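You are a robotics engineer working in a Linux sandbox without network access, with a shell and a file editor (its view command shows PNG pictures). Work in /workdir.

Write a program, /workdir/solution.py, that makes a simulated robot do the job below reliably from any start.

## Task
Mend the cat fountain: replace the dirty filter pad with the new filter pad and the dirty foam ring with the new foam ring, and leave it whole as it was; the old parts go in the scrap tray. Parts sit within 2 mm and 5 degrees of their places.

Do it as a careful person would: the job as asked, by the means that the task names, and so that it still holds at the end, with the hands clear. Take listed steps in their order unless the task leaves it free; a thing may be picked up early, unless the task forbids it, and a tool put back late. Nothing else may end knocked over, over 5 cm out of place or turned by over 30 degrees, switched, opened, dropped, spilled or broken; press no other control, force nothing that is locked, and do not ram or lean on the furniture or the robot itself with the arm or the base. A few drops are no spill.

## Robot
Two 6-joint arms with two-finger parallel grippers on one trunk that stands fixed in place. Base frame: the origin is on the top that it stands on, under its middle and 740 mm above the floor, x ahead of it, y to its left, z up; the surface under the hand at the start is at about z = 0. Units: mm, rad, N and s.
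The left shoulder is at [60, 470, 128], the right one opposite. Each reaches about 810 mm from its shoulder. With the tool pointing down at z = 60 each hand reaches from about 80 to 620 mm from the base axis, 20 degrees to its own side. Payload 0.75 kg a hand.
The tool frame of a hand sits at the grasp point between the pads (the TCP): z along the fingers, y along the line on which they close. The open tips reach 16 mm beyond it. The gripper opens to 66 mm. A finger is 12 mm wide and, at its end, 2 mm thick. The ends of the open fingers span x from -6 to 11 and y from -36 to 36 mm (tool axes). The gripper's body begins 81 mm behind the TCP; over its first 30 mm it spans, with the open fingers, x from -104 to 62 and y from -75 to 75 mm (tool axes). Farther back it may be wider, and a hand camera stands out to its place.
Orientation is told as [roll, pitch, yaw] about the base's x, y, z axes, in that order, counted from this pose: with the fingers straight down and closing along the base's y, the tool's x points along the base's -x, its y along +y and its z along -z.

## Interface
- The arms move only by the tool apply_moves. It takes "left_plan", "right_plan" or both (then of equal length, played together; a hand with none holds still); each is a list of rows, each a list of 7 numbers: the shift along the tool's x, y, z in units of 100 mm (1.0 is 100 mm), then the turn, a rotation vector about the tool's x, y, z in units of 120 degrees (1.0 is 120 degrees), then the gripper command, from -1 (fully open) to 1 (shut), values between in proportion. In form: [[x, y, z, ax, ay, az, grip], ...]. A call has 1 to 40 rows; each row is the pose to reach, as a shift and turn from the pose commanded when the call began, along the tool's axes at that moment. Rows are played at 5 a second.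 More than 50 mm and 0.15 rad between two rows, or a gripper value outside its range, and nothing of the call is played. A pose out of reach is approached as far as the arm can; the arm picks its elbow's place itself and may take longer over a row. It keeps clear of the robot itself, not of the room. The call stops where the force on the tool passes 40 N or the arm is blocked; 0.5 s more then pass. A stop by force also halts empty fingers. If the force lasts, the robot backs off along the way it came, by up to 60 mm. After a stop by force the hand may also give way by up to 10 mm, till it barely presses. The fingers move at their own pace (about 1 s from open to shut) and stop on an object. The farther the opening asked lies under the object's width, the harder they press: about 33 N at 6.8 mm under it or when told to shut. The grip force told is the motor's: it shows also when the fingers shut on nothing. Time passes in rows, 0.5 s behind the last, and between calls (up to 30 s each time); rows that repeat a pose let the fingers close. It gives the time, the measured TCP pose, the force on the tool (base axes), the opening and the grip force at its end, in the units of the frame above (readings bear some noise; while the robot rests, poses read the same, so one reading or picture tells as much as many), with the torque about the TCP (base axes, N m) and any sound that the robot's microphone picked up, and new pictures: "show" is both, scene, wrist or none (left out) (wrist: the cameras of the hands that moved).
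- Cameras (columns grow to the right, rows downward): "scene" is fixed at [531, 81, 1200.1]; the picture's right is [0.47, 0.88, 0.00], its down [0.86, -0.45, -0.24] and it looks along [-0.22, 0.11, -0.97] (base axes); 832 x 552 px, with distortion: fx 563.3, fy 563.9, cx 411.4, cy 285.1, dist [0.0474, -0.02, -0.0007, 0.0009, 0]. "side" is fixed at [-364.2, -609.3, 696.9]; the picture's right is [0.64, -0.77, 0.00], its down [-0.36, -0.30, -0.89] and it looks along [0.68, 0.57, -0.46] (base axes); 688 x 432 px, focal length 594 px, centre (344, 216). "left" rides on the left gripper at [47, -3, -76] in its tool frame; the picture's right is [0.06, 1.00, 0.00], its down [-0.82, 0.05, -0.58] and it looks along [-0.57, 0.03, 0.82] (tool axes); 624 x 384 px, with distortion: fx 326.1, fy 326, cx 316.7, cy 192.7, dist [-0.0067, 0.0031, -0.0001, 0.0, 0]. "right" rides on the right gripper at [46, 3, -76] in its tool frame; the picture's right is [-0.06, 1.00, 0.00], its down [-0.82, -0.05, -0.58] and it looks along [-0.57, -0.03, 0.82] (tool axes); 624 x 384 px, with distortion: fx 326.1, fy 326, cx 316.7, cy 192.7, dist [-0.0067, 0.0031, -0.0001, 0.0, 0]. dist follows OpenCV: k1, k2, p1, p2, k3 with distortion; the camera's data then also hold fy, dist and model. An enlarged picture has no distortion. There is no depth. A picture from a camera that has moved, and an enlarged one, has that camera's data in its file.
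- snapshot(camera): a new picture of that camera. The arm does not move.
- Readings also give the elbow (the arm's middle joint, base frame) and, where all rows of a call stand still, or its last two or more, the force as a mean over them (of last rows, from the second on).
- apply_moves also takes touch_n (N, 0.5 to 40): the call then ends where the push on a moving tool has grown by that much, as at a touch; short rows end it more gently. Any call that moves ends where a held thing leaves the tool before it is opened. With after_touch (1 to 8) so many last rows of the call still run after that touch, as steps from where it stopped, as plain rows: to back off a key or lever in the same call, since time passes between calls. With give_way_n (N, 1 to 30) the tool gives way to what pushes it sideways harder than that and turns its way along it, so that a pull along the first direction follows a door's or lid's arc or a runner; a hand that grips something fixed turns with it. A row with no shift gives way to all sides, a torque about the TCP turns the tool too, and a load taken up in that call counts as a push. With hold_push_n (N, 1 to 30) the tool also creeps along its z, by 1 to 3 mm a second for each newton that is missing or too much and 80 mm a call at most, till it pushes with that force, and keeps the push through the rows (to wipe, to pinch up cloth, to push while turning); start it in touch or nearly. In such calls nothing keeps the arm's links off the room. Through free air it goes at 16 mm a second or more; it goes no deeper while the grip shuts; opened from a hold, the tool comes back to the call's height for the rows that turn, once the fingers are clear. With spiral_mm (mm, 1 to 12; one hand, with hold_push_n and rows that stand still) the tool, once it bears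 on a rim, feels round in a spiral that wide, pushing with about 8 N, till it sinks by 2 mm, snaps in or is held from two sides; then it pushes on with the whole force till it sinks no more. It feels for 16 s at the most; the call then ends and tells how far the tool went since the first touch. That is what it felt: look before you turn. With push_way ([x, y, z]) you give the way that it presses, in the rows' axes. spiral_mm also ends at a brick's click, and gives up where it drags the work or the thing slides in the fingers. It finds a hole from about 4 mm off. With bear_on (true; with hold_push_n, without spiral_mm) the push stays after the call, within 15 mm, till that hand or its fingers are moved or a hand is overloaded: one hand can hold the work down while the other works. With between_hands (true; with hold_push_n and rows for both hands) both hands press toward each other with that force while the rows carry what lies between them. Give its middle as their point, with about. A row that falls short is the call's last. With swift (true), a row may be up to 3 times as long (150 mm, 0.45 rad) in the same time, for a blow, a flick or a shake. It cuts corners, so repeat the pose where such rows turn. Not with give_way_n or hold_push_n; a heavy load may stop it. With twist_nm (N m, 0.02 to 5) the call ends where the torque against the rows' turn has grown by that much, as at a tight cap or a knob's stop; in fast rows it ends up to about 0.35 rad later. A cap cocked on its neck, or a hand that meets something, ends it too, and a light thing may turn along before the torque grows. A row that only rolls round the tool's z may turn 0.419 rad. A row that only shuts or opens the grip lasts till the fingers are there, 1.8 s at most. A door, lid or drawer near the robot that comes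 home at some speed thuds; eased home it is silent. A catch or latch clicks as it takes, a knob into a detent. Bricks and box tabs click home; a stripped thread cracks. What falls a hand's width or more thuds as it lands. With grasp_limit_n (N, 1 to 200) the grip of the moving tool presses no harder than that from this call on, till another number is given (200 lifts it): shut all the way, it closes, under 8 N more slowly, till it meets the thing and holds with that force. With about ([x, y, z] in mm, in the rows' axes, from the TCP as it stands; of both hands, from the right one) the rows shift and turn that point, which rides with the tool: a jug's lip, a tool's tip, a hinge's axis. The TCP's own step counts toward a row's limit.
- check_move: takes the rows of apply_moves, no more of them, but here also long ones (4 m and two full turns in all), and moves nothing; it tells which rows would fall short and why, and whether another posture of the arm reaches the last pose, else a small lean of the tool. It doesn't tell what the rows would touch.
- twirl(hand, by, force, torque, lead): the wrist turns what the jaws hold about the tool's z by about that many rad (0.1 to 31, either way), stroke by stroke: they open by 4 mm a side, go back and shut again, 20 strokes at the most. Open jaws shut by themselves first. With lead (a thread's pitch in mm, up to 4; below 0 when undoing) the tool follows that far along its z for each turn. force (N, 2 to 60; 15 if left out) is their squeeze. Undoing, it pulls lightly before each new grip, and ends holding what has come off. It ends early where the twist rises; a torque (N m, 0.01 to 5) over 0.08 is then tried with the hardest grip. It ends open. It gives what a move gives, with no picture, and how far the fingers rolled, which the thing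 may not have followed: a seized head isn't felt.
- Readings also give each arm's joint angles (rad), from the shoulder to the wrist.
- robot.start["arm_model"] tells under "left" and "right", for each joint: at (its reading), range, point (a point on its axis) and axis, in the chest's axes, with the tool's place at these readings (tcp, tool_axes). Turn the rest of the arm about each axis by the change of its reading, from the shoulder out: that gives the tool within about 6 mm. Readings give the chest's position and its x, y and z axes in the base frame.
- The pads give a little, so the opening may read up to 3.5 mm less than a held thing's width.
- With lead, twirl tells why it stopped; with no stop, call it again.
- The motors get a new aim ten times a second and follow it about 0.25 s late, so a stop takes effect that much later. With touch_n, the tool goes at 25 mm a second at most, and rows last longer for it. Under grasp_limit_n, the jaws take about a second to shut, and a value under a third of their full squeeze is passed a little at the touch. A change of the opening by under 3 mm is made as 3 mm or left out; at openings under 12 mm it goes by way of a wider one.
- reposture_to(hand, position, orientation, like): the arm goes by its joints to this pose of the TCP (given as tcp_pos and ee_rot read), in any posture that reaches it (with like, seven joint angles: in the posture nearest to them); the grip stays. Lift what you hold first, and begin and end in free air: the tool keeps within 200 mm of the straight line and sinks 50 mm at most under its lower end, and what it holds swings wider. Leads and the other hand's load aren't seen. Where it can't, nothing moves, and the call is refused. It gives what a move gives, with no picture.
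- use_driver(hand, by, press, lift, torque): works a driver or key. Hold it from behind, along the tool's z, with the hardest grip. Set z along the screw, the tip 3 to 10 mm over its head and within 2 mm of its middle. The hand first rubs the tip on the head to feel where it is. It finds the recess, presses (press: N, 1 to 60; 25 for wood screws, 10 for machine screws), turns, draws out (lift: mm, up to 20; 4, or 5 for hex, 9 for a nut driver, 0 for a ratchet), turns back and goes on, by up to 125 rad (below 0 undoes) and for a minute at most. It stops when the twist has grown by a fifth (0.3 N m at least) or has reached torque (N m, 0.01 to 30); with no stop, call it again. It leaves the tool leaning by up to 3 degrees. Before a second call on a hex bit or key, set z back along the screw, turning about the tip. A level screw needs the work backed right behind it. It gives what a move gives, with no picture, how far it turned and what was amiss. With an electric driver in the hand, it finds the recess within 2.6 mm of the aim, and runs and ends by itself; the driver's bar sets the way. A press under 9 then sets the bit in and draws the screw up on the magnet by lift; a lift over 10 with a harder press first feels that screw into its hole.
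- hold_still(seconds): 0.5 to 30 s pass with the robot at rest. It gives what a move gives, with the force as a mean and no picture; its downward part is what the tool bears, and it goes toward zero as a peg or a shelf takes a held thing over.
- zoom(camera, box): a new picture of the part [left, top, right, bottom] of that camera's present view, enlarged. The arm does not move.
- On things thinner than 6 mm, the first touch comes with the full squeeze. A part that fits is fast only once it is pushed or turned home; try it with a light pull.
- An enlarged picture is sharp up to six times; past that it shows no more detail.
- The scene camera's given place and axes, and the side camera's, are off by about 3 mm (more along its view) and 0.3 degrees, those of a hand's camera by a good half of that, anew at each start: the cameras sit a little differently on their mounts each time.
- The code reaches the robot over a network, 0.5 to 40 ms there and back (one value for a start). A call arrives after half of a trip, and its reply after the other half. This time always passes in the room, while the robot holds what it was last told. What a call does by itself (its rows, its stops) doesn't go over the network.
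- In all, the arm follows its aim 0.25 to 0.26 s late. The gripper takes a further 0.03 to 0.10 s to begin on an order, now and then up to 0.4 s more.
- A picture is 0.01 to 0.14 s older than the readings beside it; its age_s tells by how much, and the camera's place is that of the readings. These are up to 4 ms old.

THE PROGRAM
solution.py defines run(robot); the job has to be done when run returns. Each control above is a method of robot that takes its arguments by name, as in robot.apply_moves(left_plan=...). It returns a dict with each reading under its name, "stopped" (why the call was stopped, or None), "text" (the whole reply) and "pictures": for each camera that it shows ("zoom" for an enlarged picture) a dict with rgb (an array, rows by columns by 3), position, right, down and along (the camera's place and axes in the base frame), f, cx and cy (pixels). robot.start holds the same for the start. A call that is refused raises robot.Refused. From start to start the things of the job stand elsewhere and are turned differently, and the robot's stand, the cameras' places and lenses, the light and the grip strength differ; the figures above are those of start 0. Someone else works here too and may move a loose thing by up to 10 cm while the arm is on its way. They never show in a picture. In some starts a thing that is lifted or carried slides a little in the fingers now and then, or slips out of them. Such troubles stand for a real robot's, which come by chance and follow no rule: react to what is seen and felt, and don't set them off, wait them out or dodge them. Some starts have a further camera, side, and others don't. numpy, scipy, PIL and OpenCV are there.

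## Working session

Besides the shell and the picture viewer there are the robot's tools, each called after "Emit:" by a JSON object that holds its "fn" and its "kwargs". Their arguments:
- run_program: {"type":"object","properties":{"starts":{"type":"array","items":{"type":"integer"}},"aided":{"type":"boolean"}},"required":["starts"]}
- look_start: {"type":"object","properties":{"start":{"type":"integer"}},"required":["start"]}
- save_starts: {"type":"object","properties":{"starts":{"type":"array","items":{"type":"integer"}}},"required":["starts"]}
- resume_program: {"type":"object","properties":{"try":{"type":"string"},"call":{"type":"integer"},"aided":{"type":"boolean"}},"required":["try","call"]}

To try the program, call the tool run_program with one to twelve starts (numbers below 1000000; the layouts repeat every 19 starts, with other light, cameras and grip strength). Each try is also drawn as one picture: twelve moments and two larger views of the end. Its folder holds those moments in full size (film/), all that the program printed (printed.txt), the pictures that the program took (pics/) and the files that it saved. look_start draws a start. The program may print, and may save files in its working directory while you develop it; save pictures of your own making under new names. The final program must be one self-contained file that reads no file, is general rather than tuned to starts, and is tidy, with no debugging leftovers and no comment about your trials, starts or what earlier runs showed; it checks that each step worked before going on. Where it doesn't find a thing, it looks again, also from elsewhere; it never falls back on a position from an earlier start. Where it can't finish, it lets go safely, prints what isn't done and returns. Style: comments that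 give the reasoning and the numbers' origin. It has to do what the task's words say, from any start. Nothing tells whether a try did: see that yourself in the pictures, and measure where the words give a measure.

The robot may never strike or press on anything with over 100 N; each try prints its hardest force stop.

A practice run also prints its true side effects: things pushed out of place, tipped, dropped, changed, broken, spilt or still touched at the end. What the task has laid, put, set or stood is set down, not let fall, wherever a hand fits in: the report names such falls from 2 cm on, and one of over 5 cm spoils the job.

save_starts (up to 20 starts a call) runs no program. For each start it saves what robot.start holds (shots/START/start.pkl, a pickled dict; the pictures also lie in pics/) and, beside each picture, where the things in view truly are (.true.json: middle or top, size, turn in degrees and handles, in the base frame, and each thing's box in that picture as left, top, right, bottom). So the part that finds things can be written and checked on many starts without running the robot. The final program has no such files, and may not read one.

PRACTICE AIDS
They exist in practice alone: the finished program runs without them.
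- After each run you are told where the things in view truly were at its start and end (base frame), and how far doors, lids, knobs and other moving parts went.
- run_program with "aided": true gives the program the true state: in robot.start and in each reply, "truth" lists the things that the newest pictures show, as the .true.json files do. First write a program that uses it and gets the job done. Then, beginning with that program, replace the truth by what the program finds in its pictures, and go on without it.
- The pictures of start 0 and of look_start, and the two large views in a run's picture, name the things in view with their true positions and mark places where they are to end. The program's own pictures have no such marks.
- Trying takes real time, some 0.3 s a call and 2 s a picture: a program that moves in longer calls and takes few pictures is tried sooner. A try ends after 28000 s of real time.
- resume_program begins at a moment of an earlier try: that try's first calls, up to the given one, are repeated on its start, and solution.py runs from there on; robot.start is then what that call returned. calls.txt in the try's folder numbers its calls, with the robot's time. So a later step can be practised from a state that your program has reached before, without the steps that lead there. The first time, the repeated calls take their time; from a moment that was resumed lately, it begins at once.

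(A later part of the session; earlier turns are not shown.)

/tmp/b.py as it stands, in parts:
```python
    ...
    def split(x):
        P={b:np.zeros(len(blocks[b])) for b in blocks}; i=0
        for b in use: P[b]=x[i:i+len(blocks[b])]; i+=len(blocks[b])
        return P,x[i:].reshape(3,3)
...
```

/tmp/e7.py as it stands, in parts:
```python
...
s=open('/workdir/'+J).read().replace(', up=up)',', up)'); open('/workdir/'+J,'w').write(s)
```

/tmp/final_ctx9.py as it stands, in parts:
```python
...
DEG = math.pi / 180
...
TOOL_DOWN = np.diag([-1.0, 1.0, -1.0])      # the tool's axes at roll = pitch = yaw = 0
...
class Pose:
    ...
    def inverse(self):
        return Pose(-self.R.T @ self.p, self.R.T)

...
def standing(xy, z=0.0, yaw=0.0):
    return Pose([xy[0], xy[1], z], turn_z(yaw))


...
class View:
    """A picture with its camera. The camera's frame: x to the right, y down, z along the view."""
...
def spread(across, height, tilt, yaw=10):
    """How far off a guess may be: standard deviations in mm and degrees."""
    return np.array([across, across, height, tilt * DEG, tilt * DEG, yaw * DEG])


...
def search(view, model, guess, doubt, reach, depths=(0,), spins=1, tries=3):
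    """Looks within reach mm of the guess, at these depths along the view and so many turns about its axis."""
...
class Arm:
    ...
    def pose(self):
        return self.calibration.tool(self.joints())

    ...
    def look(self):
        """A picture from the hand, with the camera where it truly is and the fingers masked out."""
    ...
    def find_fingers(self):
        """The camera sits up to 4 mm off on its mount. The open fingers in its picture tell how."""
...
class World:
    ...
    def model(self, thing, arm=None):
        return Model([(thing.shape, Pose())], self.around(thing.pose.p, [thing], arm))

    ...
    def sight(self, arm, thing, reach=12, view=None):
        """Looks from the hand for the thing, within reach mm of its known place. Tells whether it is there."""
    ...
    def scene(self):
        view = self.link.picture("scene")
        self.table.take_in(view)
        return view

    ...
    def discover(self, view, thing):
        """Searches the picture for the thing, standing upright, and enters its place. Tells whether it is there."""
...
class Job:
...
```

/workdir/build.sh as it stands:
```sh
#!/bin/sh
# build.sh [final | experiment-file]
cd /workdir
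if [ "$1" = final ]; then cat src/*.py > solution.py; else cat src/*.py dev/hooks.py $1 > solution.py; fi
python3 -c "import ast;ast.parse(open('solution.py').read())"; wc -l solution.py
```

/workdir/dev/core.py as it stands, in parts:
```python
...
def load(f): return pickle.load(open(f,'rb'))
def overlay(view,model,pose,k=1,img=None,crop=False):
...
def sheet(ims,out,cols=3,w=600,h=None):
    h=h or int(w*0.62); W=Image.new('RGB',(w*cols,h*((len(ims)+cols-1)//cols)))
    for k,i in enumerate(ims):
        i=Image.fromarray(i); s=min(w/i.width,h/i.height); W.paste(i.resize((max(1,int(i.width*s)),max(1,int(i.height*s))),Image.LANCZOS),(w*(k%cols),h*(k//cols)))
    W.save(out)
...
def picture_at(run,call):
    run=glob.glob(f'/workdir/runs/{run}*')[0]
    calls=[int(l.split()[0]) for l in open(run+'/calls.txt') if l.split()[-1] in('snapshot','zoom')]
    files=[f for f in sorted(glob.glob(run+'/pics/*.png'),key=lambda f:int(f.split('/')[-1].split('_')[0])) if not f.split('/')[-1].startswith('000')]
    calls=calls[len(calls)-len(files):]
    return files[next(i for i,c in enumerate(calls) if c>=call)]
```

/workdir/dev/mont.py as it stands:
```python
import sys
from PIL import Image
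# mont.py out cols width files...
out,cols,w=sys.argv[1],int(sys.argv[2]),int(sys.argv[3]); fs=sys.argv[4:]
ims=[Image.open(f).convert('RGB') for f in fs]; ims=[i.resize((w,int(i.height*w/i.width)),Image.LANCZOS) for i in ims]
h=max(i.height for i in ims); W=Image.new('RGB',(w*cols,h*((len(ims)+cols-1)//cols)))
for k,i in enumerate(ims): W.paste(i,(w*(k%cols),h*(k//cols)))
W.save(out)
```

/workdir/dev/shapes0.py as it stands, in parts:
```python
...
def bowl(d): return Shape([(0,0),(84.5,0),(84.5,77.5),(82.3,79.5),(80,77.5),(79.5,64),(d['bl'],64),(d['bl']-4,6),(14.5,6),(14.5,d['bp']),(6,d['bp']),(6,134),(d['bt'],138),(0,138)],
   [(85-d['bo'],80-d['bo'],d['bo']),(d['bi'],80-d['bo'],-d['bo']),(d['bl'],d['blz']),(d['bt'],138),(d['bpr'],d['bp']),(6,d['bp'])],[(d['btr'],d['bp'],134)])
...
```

```bash
cd /workdir && P=runs/051_start600003/pics; python3 dev/mont.py /tmp/m.png 3 620 $P/227_right.png $P/231_right.png $P/236_right.png $P/240_right.png $P/267_right.png $P/274_right.png; dev/lg 052_start600003 7 9 | head -20;  dev/lg 052_start600003 183 203 'SYNC' | head -40
```

```text
7 search v007 [<[174.23 118.81 -4.4] tilt0.5 yaw27.6> share0.86 n289] d [-0.32 -0.37 -4.4]
7 = True <[174.23 118.81 0.] tilt0.0 yaw27.6> true[187. 117. 69.] foot0.0 tilt0 yaw-122.0
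7 discover v006 scrap tray
8 search v008 [<[425.35 -116.96 -1.83] tilt0.8 yaw89.6> share0.91 n145] d [-2.15 3.04 -1.83]
8 = True <[425.35 -116.96 0.] tilt0.0 yaw89.6> 
8 discover v006 new filter pad
9 search v009 [<[275.92 515.23 -1.51] tilt0.5 yaw49.9> share0.88 n546] d [-1.96 0.46 -1.51]
9 = True <[275.92 515.23 0.] tilt0.0 yaw49.9> true[286. 514. 11.] foot0.0 tilt0 yaw-10.0
9 discover v006 new foam ring
185 along <H[236.78 646.78 320.] lean0.0 yaw45> off[-4.06 -2.74 7.34] [1.05 -0.83 0.22] F[3.1 2.1 1.2] w64.3
185 calibrate right dirty filter pad ((0,0),(-45,15),(30,15))
185 locate right dirty filter pad 0.00 0.00
188 along <H[143.85 -119.88 123.16] lean0.0 yaw77> off[0.35 0.18 -3.26] [-0.42 -0.02 0.19] F[-0.9 -7. -0.5] w66.0
189 sight right dirty filter pad 20 v042
189 search v042 [<[167.54 -88.74 0.8] tilt1.4 yaw44.7> share0.96 n507] d [17.52 -8.41 0.8]
189 add True [<[167.54 -88.74 0.8] tilt1.4 yaw44.7> share0.96 n507] label25 cost1 n1 place[150.82 -80.4]
189 = True <[150.82 -80.4 0.] tilt0.0 yaw44.7> true[163. -82. 11.] foot0.0 tilt0 yaw-141.0
189 locate right dirty filter pad -0.79 0.26
192 along <H[94.79 -118.65 108.98] lean15.0 yaw32> off[-0.61 -0.51 -1.79] [-0.25 0.11 0.22] F[0.5 -1.2 0.9] w66.0
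193 sight right dirty filter pad 20 v043
193 search v043 [<[152.6 -78.77 -0.14] tilt1.4 yaw45.8> share0.90 n515] d [1.78 1.63 -0.14]
193 add True [<[152.6 -78.77 -0.14] tilt1.4 yaw45.8> share0.90 n515] label25 cost3 n2 place[151.1 -80.11]
193 = True <[151.1 -80.11 0.] tilt0.0 yaw45.8> true[163. -82. 11.] foot0.0 tilt0 yaw-141.0
193 locate right dirty filter pad 0.52 0.26
196 along <H[173.52 -144.15 108.98] lean15.0 yaw107> off[0.07 -1.73 -1.47] [-0.43 0.2 -0.16] F[-4.2 -8.2 -2.2] w66.0
197 sight right dirty filter pad 20 v044
197 search v044 [<[150.32 -80.46 -0.17] tilt0.1 yaw42.3> share0.91 n518] d [-0.78 -0.35 -0.17]
197 add True [<[150.32 -80.46 -0.17] tilt0.1 yaw42.3> share0.91 n518] label25 cost4 n3 place[151.11 -79.86]
197 = True <[151.11 -79.86 0.] tilt0.0 yaw42.3> true[163. -82. 11.] foot0.0 tilt0 yaw-141.0
197 locate right scrap tray
200 along <H[380.05 -164.76 183.78] lean0.0 yaw44> off[-0.18 -0.2 -1.75] [-0.36 -0. 0.08] F[-10.1 -8.6 -6.5] w66.0
201 sight right scrap tray 20 v045
201 search v045 [<[427.52 -109.56 0.41] tilt1.3 yaw92.8> share0.90 n100] d [2.17 7.41 0.41]
201 add True [<[427.52 -109.56 0.41] tilt1.3 yaw92.8> share0.90 n100] label12 cost6 n4 place[426.9 -114.54]
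201 = True <[426.9 -114.54 0.] tilt0.0 yaw92.8> true[440. -120. 15.] foot0.0 tilt0 yaw-90.0
201 pick right dirty filter pad .
201 locate right dirty filter pad
```

View /tmp/m.png

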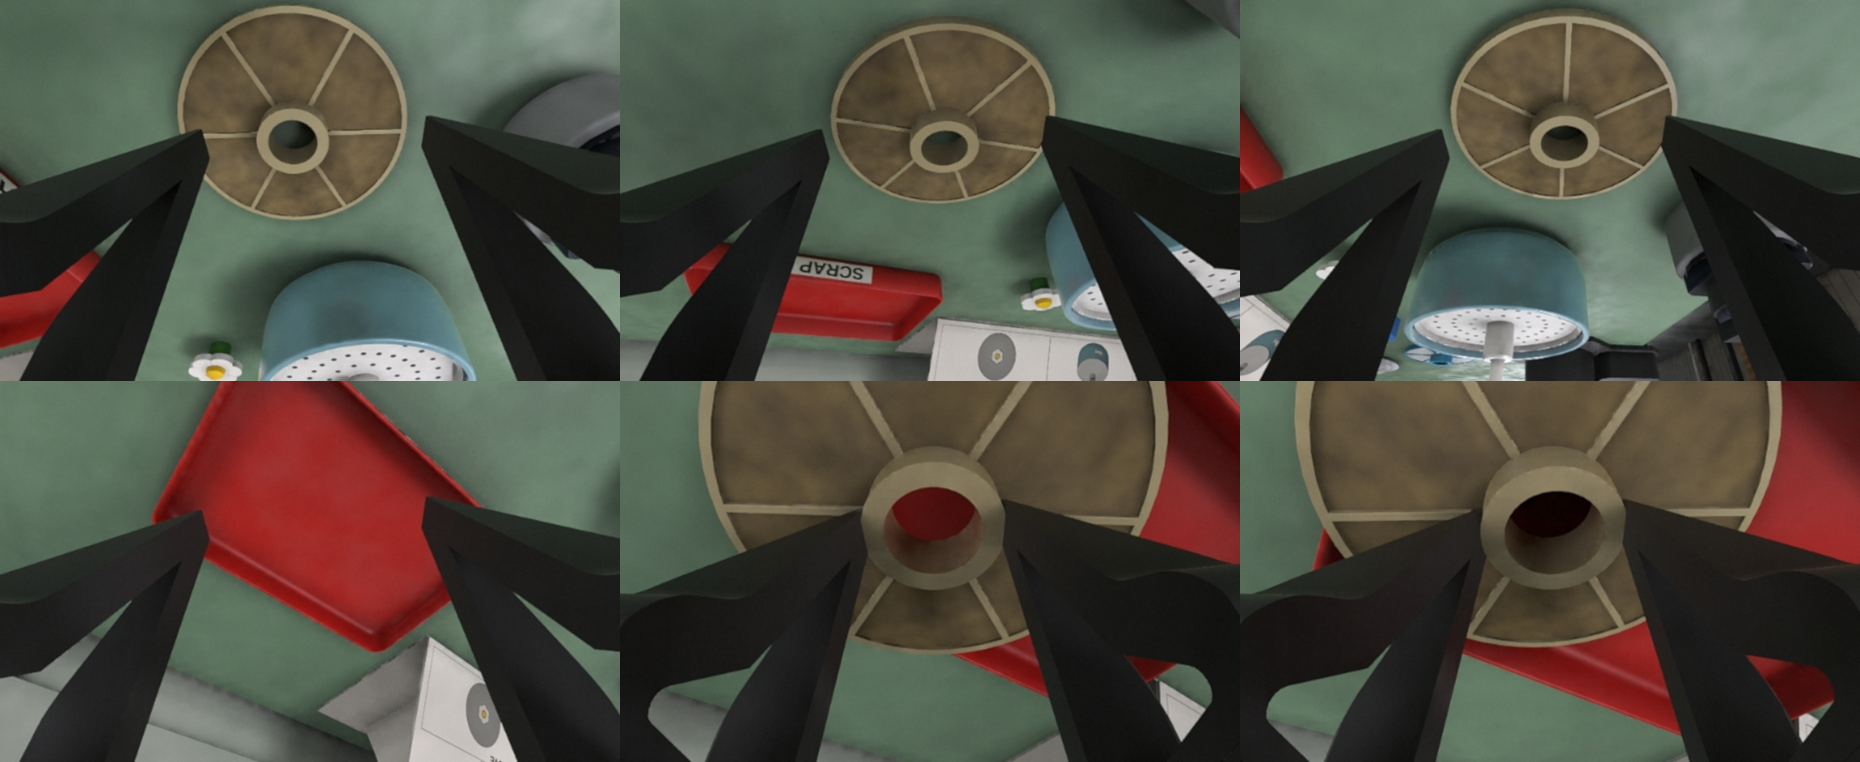

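Emit:
{"fn": "save_starts", "kwargs": {"starts": [600003]}}

```text
shots/600003: start.pkl, pics/000_scene.true.json, pics/000_right.true.json, pics/000_left.true.json, pics/000_side.true.json
```

```bash
cd /workdir && cat > dev/replay.py <<'EOF'
# offline replay of sightings from the saved pictures of a try without hooks
exec(open('/workdir/dev/core.py').read())
class FakeRobot:
    class Refused(Exception): pass
    def __init__(s,start): s.start=start
def pic(run,name):
    d=json.load(open(f'/workdir/runs/{run}/pics/{name}.json')); d['rgb']=np.array(Image.open(f'/workdir/runs/{run}/pics/{name}.png').convert('RGB')); return d
class Feed:
    def __init__(s,job,run):
        s.job,s.run,s.queue=job,run,[]; s.mounts={a.side:a.mount for a in job.arms}
        job.link.readings=dict(job.link.readings); job.link.call=s.call
    def at(s,name,width=66.):
        side=name.split('_')[1]; d=pic(s.run,name); s.queue.append(d)
        if side in s.mounts:
            t=View(d).camera*s.mounts[side].inverse(); r=s.job.link.readings
            r[side+'_tcp_pos']=t.p; r[side+'_ee_rot']=Rotation.from_matrix(t.R@TOOL_DOWN).as_euler('xyz'); r[side+'_width']=width
    def call(s,control,**k):
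        return {'pictures':{k['camera'] if control=='snapshot' else 'zoom':s.queue.pop(0)}}
EOF
cat > /tmp/r1.py <<'EOF'
exec(open('/workdir/dev/replay.py').read())
job=Job(FakeRobot(load('/workdir/shots/600003/start.pkl'))); f=Feed(job,'051_start600003'); w=job.world; R=job.right
f.at('006_right'); R.find_fingers()
f.at('007_scene'); sc=w.scene()
f.at('008_zoom'); print(w.discover(sc,w.bowl), w.bowl.pose.p)
f.at('009_zoom'); print(w.discover(sc,w.tray), w.tray.pose.p, w.tray.pose.yaw/DEG)
for p in (w.flower,w.dome,w.old_pad): w.stack.remove(p); p.pose=None
w.old_pad.pose=standing([150,-80],0,0.7)
for n in ('227','231','236'):
    f.at(n+'_right'); print(w.sight(R,w.old_pad,20), w.old_pad.pose.p, R.calibration.cost)
f.at('240_right'); v=R.look(); m=w.model(w.tray,R); g=w.tray.pose
seen=search(v,m,g,spread(4,2,1.2),20,(0,),spins=3)
print(seen.pose.p,seen.pose.yaw/DEG,seen.share,seen.count, 'sd',np.sqrt(np.diag(np.linalg.inv(seen.weight+np.eye(6)*1e-6))))
sheet([overlay(v,m,g,2),overlay(v,m,seen.pose,2)],'/tmp/m.png',2,800)
print(w.sight(R,w.tray,20,v), w.tray.pose.p, R.calibration.cost, w.tray.label)
EOF
sleep 5; python3 /tmp/r1.py
```

```text
True [174.28 118.88   0.  ]
True [ 425.47 -121.45    0.  ] 89.69717967255424
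True [150.82 -80.08   0.  ] 0.803575917169588
True [151.04 -79.91   0.  ] 3.382026144788418
True [151.05 -79.75   0.  ] 3.791562370762373
[ 429.03 -132.44   -2.67] 92.71724307371389 0.7924528301886793 84 sd [1.38 3.09 4.2  0.02 0.05 0.01]
True [ 426.59 -124.49    0.  ] 6.089844595172791 11
```

View /tmp/m.png

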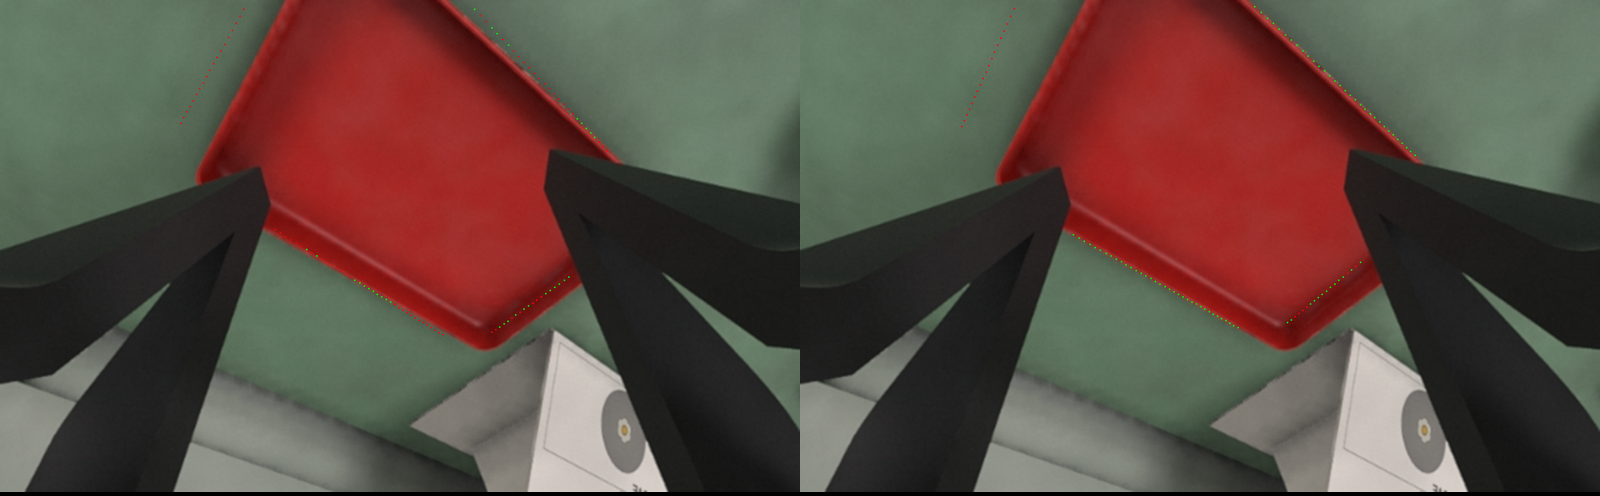

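```bash
cd /workdir && awk '{print $NF}' runs/051_start600012/calls.txt | sort | uniq -c; grep -v -E "(apply_moves|snapshot|zoom|check_move|reposture_to)$" runs/051_start600012/calls.txt | head; ls runs/051_start600012/pics | grep png | sed 's/.png//' | tr '\n' ' '; echo; echo; ls runs/052_start600012/pics | grep png | sed 's/.png//' | tr '\n' ' '
```

```text
    490 apply_moves
     73 check_move
     73 reposture_to
    119 snapshot
      6 zoom
000_left 000_right 000_scene 000_side 001_left 006_right 007_scene 008_zoom 009_zoom 010_zoom 012_zoom 017_left 022_left 027_left 031_left 036_left 041_left 046_left 051_left 056_left 060_left 065_left 069_left 078_left 083_left 103_left 107_scene 108_left 122_left 127_left 132_left 149_left 154_scene 155_left 168_left 173_left 178_left 188_left 199_left 204_scene 205_left 217_left 226_right 230_right 235_right 239_right 243_right 249_right 266_right 270_scene 271_right 283_right 291_left 297_left 311_left 322_left 324_left 329_scene 330_left 342_left 347_left 352_left 362_left 373_left 377_scene 378_left 390_left 394_left 400_left 414_left 427_left 431_scene 432_left 443_left 447_left 451_left 457_left 471_left 475_scene 476_left 502_left 508_left 512_left 516_left 521_left 538_left 542_scene 543_left 574_left 580_left 584_left 588_left 593_left 605_left 609_scene 610_left 627_left 633_left 637_left 642_left 647_left 659_left 663_scene 664_left 688_left 694_left 699_left 703_left 708_left 718_left 722_scene 723_left 742_left 748_left 752_left 756_left 762_left 777_left 781_scene 782_left 791_left 797_left 801_left 805_scene 806_scene 807_zoom 808_scene 809_scene 810_zoom 

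000_left 000_right 000_scene 000_side 001_left 006_right 007_scene 008_zoom 009_zoom 010_zoom 012_zoom 017_left 022_left 027_left 031_left 036_left 041_left 046_left 051_left 056_left 060_left 065_left 070_left 079_left 084_left 097_left 101_scene 102_left 116_left 121_left 126_left 140_left 145_scene 146_left 159_left 164_left 169_left 181_left 192_left 196_scene 197_left 209_left 218_right 222_right 227_right 231_right 235_right 241_right 257_right 261_scene 262_right 275_right 282_left 288_left 298_left 309_left 313_scene 314_left 326_left 331_left 336_left 348_left 362_left 367_scene 368_left 380_left 384_left 390_left 403_left 414_left 418_scene 419_left 430_left 434_left 438_left 444_left 455_left 459_scene 460_left 488_left 494_left 498_left 502_left 508_left 523_left 527_scene 528_left 557_left 563_left 567_left 571_left 576_left 587_left 591_scene 592_left 609_left 616_left 620_left 625_left 630_left 642_left 646_scene 647_left 666_left 672_left 676_left 681_left 686_left 697_left 701_scene 702_left 724_left 730_left 734_left 739_left 744_left 758_left 762_scene 763_left 773_left 779_left 783_left 787_scene 788_scene 789_zoom 790_scene 791_scene 792_zoom 
```

View /workdir/runs/051_start600012/film.png

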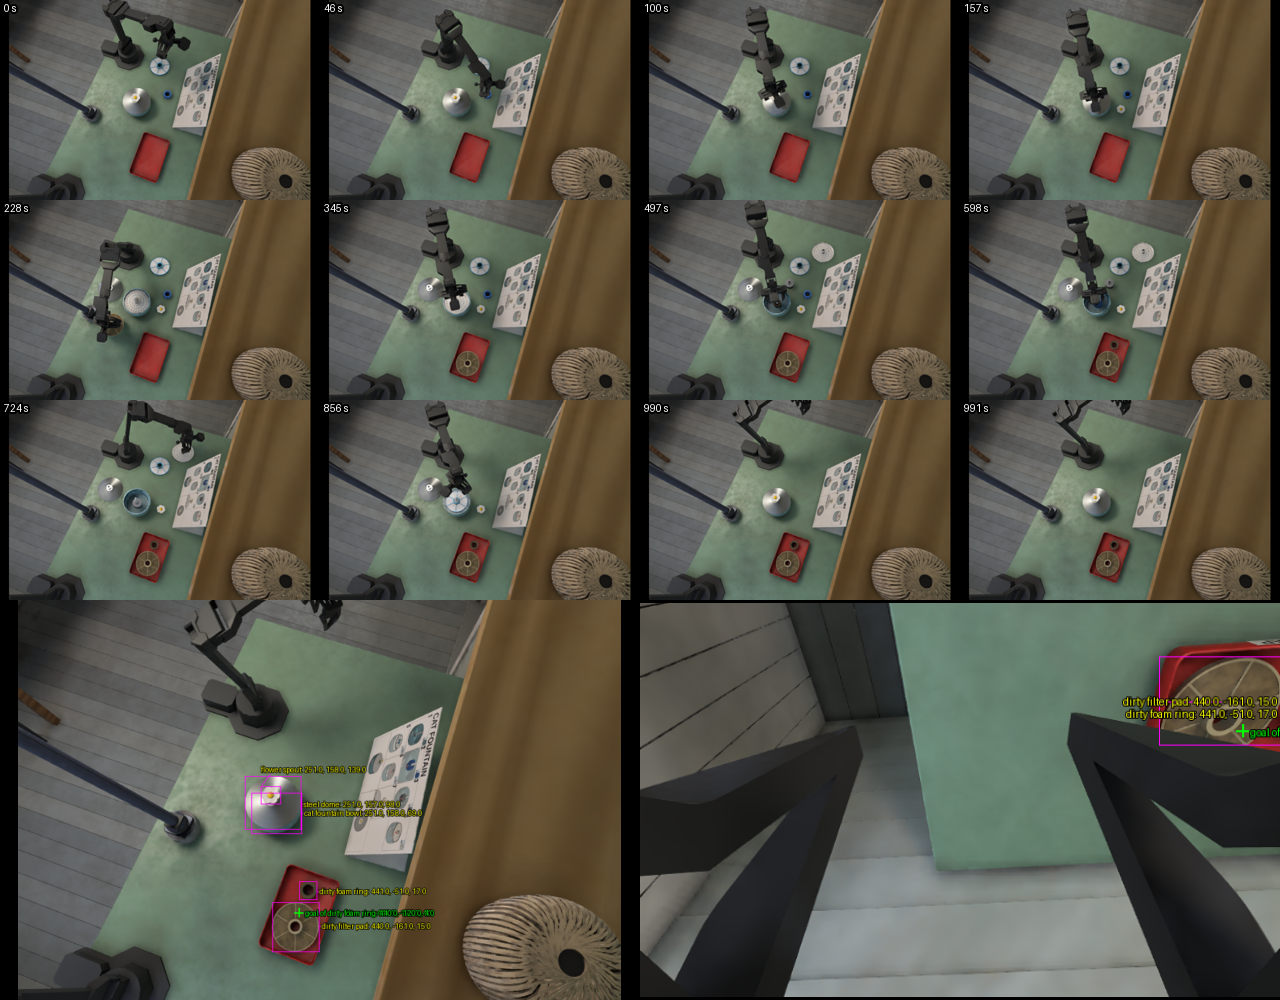

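```bash
cd /workdir && P=runs/051_start600012/pics; python3 dev/mont.py /tmp/m.png 3 620 $P/311_left.png $P/322_left.png $P/324_left.png; for n in 311 322 324; do cut -c1-130 $P/${n}_left.json; echo; done; python3 - <<'EOF'
exec(open('/workdir/dev/core.py').read())
for c in range(268,290): print(c, picture_at('051_start600012',c)[-14:], end='; ')
EOF
sed -n '270,290p' runs/051_start600012/calls.txt; dev/lg 052_start600012 258 273 'search|add |SYNC'
```

```text
{"position": [223.1, 192.3, 208.9], "right": [0.8244, 0.566, 0.0015], "down": [0.4543, -0.6633, 0.5946], "along": [0.3376, -0.4895

{"position": [223.0, 193.4, 172.5], "right": [0.8217, 0.5698, 0.0062], "down": [0.4568, -0.6652, 0.5907], "along": [0.3406, -0.482

{"position": [222.4, 195.1, 269.2], "right": [0.8244, 0.5659, 0.0096], "down": [0.4464, -0.6607, 0.6035], "along": [0.3479, -0.493

268 s/311_left.png; 269 s/311_left.png; 270 s/311_left.png; 271 s/311_left.png; 272 s/311_left.png; 273 s/311_left.png; 274 s/311_left.png; 275 s/311_left.png; 276 s/311_left.png; 277 s/322_left.png; 278 s/322_left.png; 279 s/322_left.png; 280 s/322_left.png; 281 s/322_left.png; 282 s/322_left.png; 283 s/322_left.png; 284 s/322_left.png; 285 s/322_left.png; 286 s/322_left.png; 287 s/324_left.png; 288 s/324_left.png; 289 /329_scene.png; 270 353.7 s apply_moves
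271 355.1 s apply_moves
272 356.5 s apply_moves
273 358.0 s apply_moves
274 359.7 s apply_moves
275 360.8 s apply_moves
276 360.8 s snapshot
277 362.5 s apply_moves
278 363.8 s apply_moves
279 365.1 s apply_moves
280 366.4 s apply_moves
281 367.9 s apply_moves
282 369.4 s apply_moves
283 370.6 s apply_moves
284 372.7 s apply_moves
285 373.5 s apply_moves
286 373.5 s snapshot
287 377.4 s apply_moves
288 377.4 s snapshot
289 378.3 s reposture_to
290 378.3 s check_move
258 along <H[252.8 155.82 161.87] lean0.0 yaw-58> off[-0.18 -0.62 -0.89] [0.1 0.1 0.01] F[2. -2.5 5.] w48.8
259 along <H[252.8 155.82 155.87] lean0.0 yaw-58> off[0.01 0.59 -0.59] [0. 0.04 -0.16] F[2.4 -3.3 4.6] w48.8
260 along <H[252.8 155.82 146.87] lean0.0 yaw-58> off[0.5 -0.4 0.41] [-0.14 -0.05 -0.1] F[1.3 -1.8 5.2] w48.8
261 along <H[252.8 155.82 133.37] lean0.0 yaw-58> off[0.09 0.23 0.12] [-0.14 -0.05 -0.1] F[1.5 -2. 4.8] w48.8
262 along <H[252.8 155.82 131.] lean0.0 yaw-58> off[-0.31 0.24 0.5] [-0.14 -0.05 -0.16] F[1.1 -1.7 5.5] w48.8
262 = 0.00
262 sight left filter holder
263 = True <[251.4 157.72 64.] tilt0.0 yaw16.9> true[251. 158. 81.] foot64.0 tilt0 yaw-73.0
263 lower left <H[252.7 155.58 96.] lean0.0 yaw-58> [0. 0. 1.]
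264 along <H[252.7 155.58 127.57] lean0.0 yaw-58> off[0.07 0.36 0.41] [-0.11 -0.02 -0.05] F[1.4 -1.9 4.8] w48.8
265 along <H[252.7 155.58 123.57] lean0.0 yaw-58> off[-0.73 -0.53 0.02] [-0.04 0.09 -0.05] F[0.6 -1.3 5.4] w48.8
266 along <H[252.7 155.58 119.57] lean0.0 yaw-58> off[-0.34 0.58 -0.76] [0.09 0.1 0.13] F[0. -0.6 3.5] w48.8
267 along <H[252.7 155.58 113.57] lean0.0 yaw-58> off[-0.14 0.3 -0.67] [-0.2 -0.08 0.07] F[1.8 -1.8 5.1] w48.8
268 along <H[252.7 155.58 104.57] lean0.0 yaw-58> off[-0.05 0.02 -0.25] [-0.2 -0.08 0.07] F[0.7 -1.6 5.3] w48.8
269 along <H[252.7 155.58 98.] lean0.0 yaw-58> off[0.05 -0.17 1.13] [-0.15 -0.05 -0.04] F[1.2 -1.2 5.5] w48.8
270 along <H[252.7 155.58 96.] lean0.0 yaw-58> off[-0.16 0.04 -0.84] [0.19 0.16 0.01] F[1.9 -1.1 3.9] w48.8
270 = 0.00
271 set_fingers (0, 15.0) -> 25.6 gf13.2
271 lift left filter holder -1.02
272 along <H[252.86 155.63 182.97] lean0.4 yaw-58> off[0.87 -0.03 -3.29] [0.55 0.2 -0.01] F[-0.6 0.3 -8.1] w25.6
272 check_grip left
273 = grip pinch[-0.38 0.05 -1.97] axis[0.28 -0.04 -57.3] true[252. 158. 167.] foot149.0 tilt1 yaw-73.0
273 put_down left .
```

View /tmp/m.png

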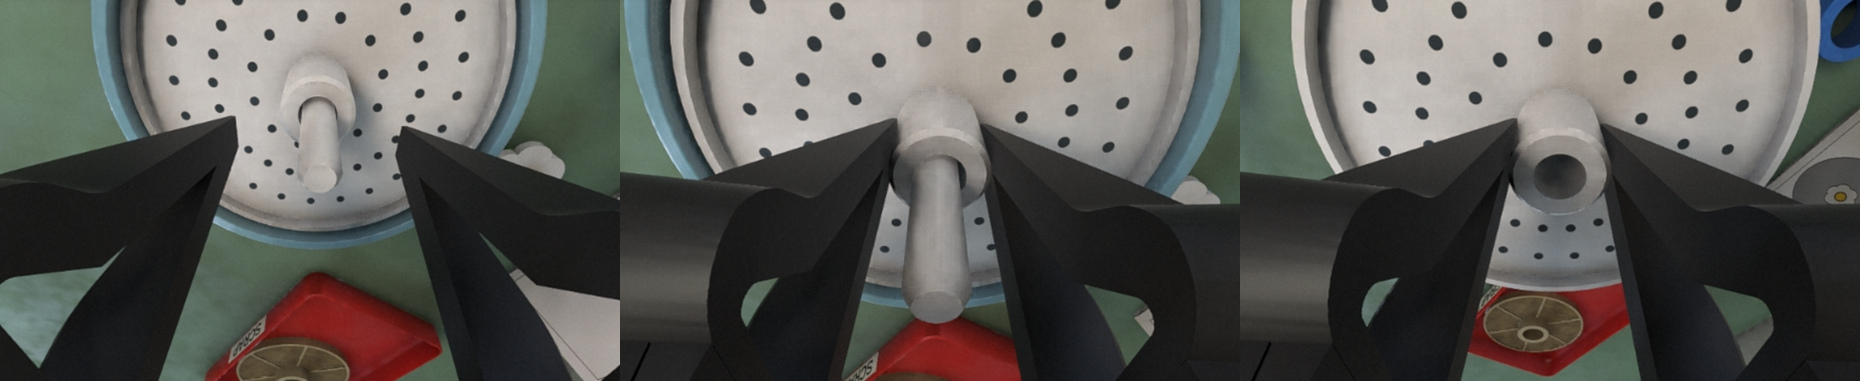

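```bash
cd /workdir && cat > solution.py <<'EOF'
def run(robot):
    print(robot.start["stopped"])
    print(robot.start["text"][:1200])
EOF
```

```text
(no output)
```

Emit:
{"fn": "resume_program", "kwargs": {"try": "051_start600012", "call": 285}}

```text
start 600012: the program ran to its end; ended at 374 s after 0 calls; force stops 1, the hardest at 40 N; side effects: cf sieve is still touched; picture: runs/054_start600012/film.png
truly, at the start (base frame, mm): cat fountain bowl middle [251.0, 158.0, 69.0], turned -73.0 degrees; foam ring middle [412.0, 284.0, 13.0], turned -31.0 degrees; filter pad middle [293.0, 468.0, 11.0], turned 32.0 degrees; steel dome middle [251.0, 158.0, 98.0], turned -73.0 degrees; flower spout middle [251.0, 158.0, 139.0], turned -73.0 degrees; scrap tray top [440.0, -120.0, 4.0], turned -90.0 degrees; leaflet middle [590.0, 307.0, 133.0], turned -86.0 degrees
truly, at the end (base frame, mm): cat fountain bowl middle [251.0, 158.0, 69.0], turned -73.0 degrees; foam ring middle [412.0, 284.0, 13.0], turned -31.0 degrees; filter holder middle [252.0, 158.0, 82.0], turned -77.0 degrees; filter pad middle [293.0, 468.0, 11.0], turned 32.0 degrees; steel dome middle [39.0, 196.0, 24.0], turned -114.0 degrees; flower spout middle [405.0, 174.0, 17.0], turned -31.0 degrees; dirty filter pad middle [440.0, -161.0, 15.0], turned -130.0 degrees; scrap tray top [440.0, -120.0, 4.0], turned -90.0 degrees; scrap tray middle [440.0, -120.0, 15.0], turned -90.0 degrees; leaflet middle [590.0, 307.0, 133.0], turned -86.0 degrees
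stopped in row 2 (left hand): the force on the tool passed its limit at 40 N (the readings are from after the stop); the commanded pose is now the measured one
time: 373.5
left_tcp_pos: [251.0, 153.7, 96.5]
left_ee_rot: [0.005, -0.018, -1.026]
left_force: [-0.2, -1.2, 0.6]
left_ft_torque: [0.09, 0.12, 0.04]
left_width: 24.6
left_gripper_force: 15.7
left_joint angles: [1.031, 0.112, 0.0, 1.883, -0.007, 1.131, 0.009]
left_elbow: [107.8, 391.1, 420.2]
right_tcp_pos: [297.9, -473.1, 329.2]
right_ee_rot: [0.0, -0.008, 0.021]
right_force: [3.1, -0.4, 4.9]
right_ft_torque: [-0.02, 0.3, -0.02]
right_width: 64.0
right_gripper_force: 0.0
right_joint angles: [-0.014, -0.349, 0.0, 1.585, 0.002, 1.899, -0.037]
right_elbow: [12.9, -469.0, 430.1]
left joints allow a turn about the tool's z of: [2.967, -2.967]
chest position: [-0.0, 0.0, 127.9]
chest axes: [[1.0, 0.0, 0.0], [0.0, 1.0, 0.0], [0.0, 0.0, 1.0]]
stops so far: 1, the hardest at 40 N
stopped in row 2 (left hand): the force on the tool passed its limit at 40 N (the readings are from after the stop); the commanded pose is now the measured one
```

```bash
cd /workdir && ./build.sh final
```

```text
1975 solution.py
```

```bash
cd /workdir && cat > solution.py <<'EOF'
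def run(robot):
    def show(r): print(r["stopped"], *[r["left_" + k] for k in ("tcp_pos", "ee_rot", "force", "ft_torque", "width", "gripper_force")])
    show(robot.start)
    show(robot.hold_still(seconds=1))
    for _ in range(4):
        show(robot.apply_moves(left_plan=[[0, 0, -0.02, 0, 0, 0, 1]] * 2))
EOF
```

```text
(no output)
```

Emit:
{"fn": "resume_program", "kwargs": {"try": "051_start600012", "call": 284}}

```text
start 600012: the program ran to its end; ended at 378 s after 5 calls; force stops 0; side effects: cf sieve is still touched; picture: runs/055_start600012/film.png
truly, at the start (base frame, mm): cat fountain bowl middle [251.0, 158.0, 69.0], turned -73.0 degrees; foam ring middle [412.0, 284.0, 13.0], turned -31.0 degrees; filter pad middle [293.0, 468.0, 11.0], turned 32.0 degrees; steel dome middle [251.0, 158.0, 98.0], turned -73.0 degrees; flower spout middle [251.0, 158.0, 139.0], turned -73.0 degrees; scrap tray top [440.0, -120.0, 4.0], turned -90.0 degrees; leaflet middle [590.0, 307.0, 133.0], turned -86.0 degrees
truly, at the end (base frame, mm): cat fountain bowl middle [251.0, 158.0, 69.0], turned -73.0 degrees; foam ring middle [412.0, 284.0, 13.0], turned -31.0 degrees; filter holder middle [251.0, 159.0, 82.0], turned -74.0 degrees; filter pad middle [293.0, 468.0, 11.0], turned 32.0 degrees; steel dome middle [39.0, 196.0, 24.0], turned -114.0 degrees; flower spout middle [405.0, 174.0, 17.0], turned -31.0 degrees; dirty filter pad middle [440.0, -161.0, 15.0], turned -130.0 degrees; scrap tray top [440.0, -120.0, 4.0], turned -90.0 degrees; scrap tray middle [440.0, -120.0, 15.0], turned -90.0 degrees; leaflet middle [590.0, 307.0, 133.0], turned -86.0 degrees
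None [250.2, 152.9, 95.6] [0.001, -0.018, -1.024] [0.5, -1.5, 6.7] [0.18, 0.02, 0.02] 25.6 13.1
None [250.2, 152.9, 95.6] [0.001, -0.018, -1.024] [1.4, -1.3, 6.9] [0.18, 0.02, -0.01] 25.6 12.5
None [250.2, 152.9, 95.6] [0.001, -0.018, -1.024] [-2.3, 1.6, 1.5] [-0.21, -0.26, 0.0] 25.6 12.4
None [250.0, 153.7, 95.8] [0.0, -0.014, -1.026] [-3.3, 3.8, -3.2] [-0.27, -0.23, 0.0] 25.6 12.7
None [250.0, 153.8, 96.2] [0.0, -0.013, -1.026] [-3.0, 2.3, -5.6] [-0.31, -0.25, 0.02] 25.6 13.2
None [250.0, 153.7, 97.0] [0.0, -0.011, -1.026] [-1.9, 2.0, -6.7] [-0.28, -0.22, -0.03] 25.4 12.8
```

```bash
cd /workdir && ./build.sh final
```

```text
1975 solution.py
```

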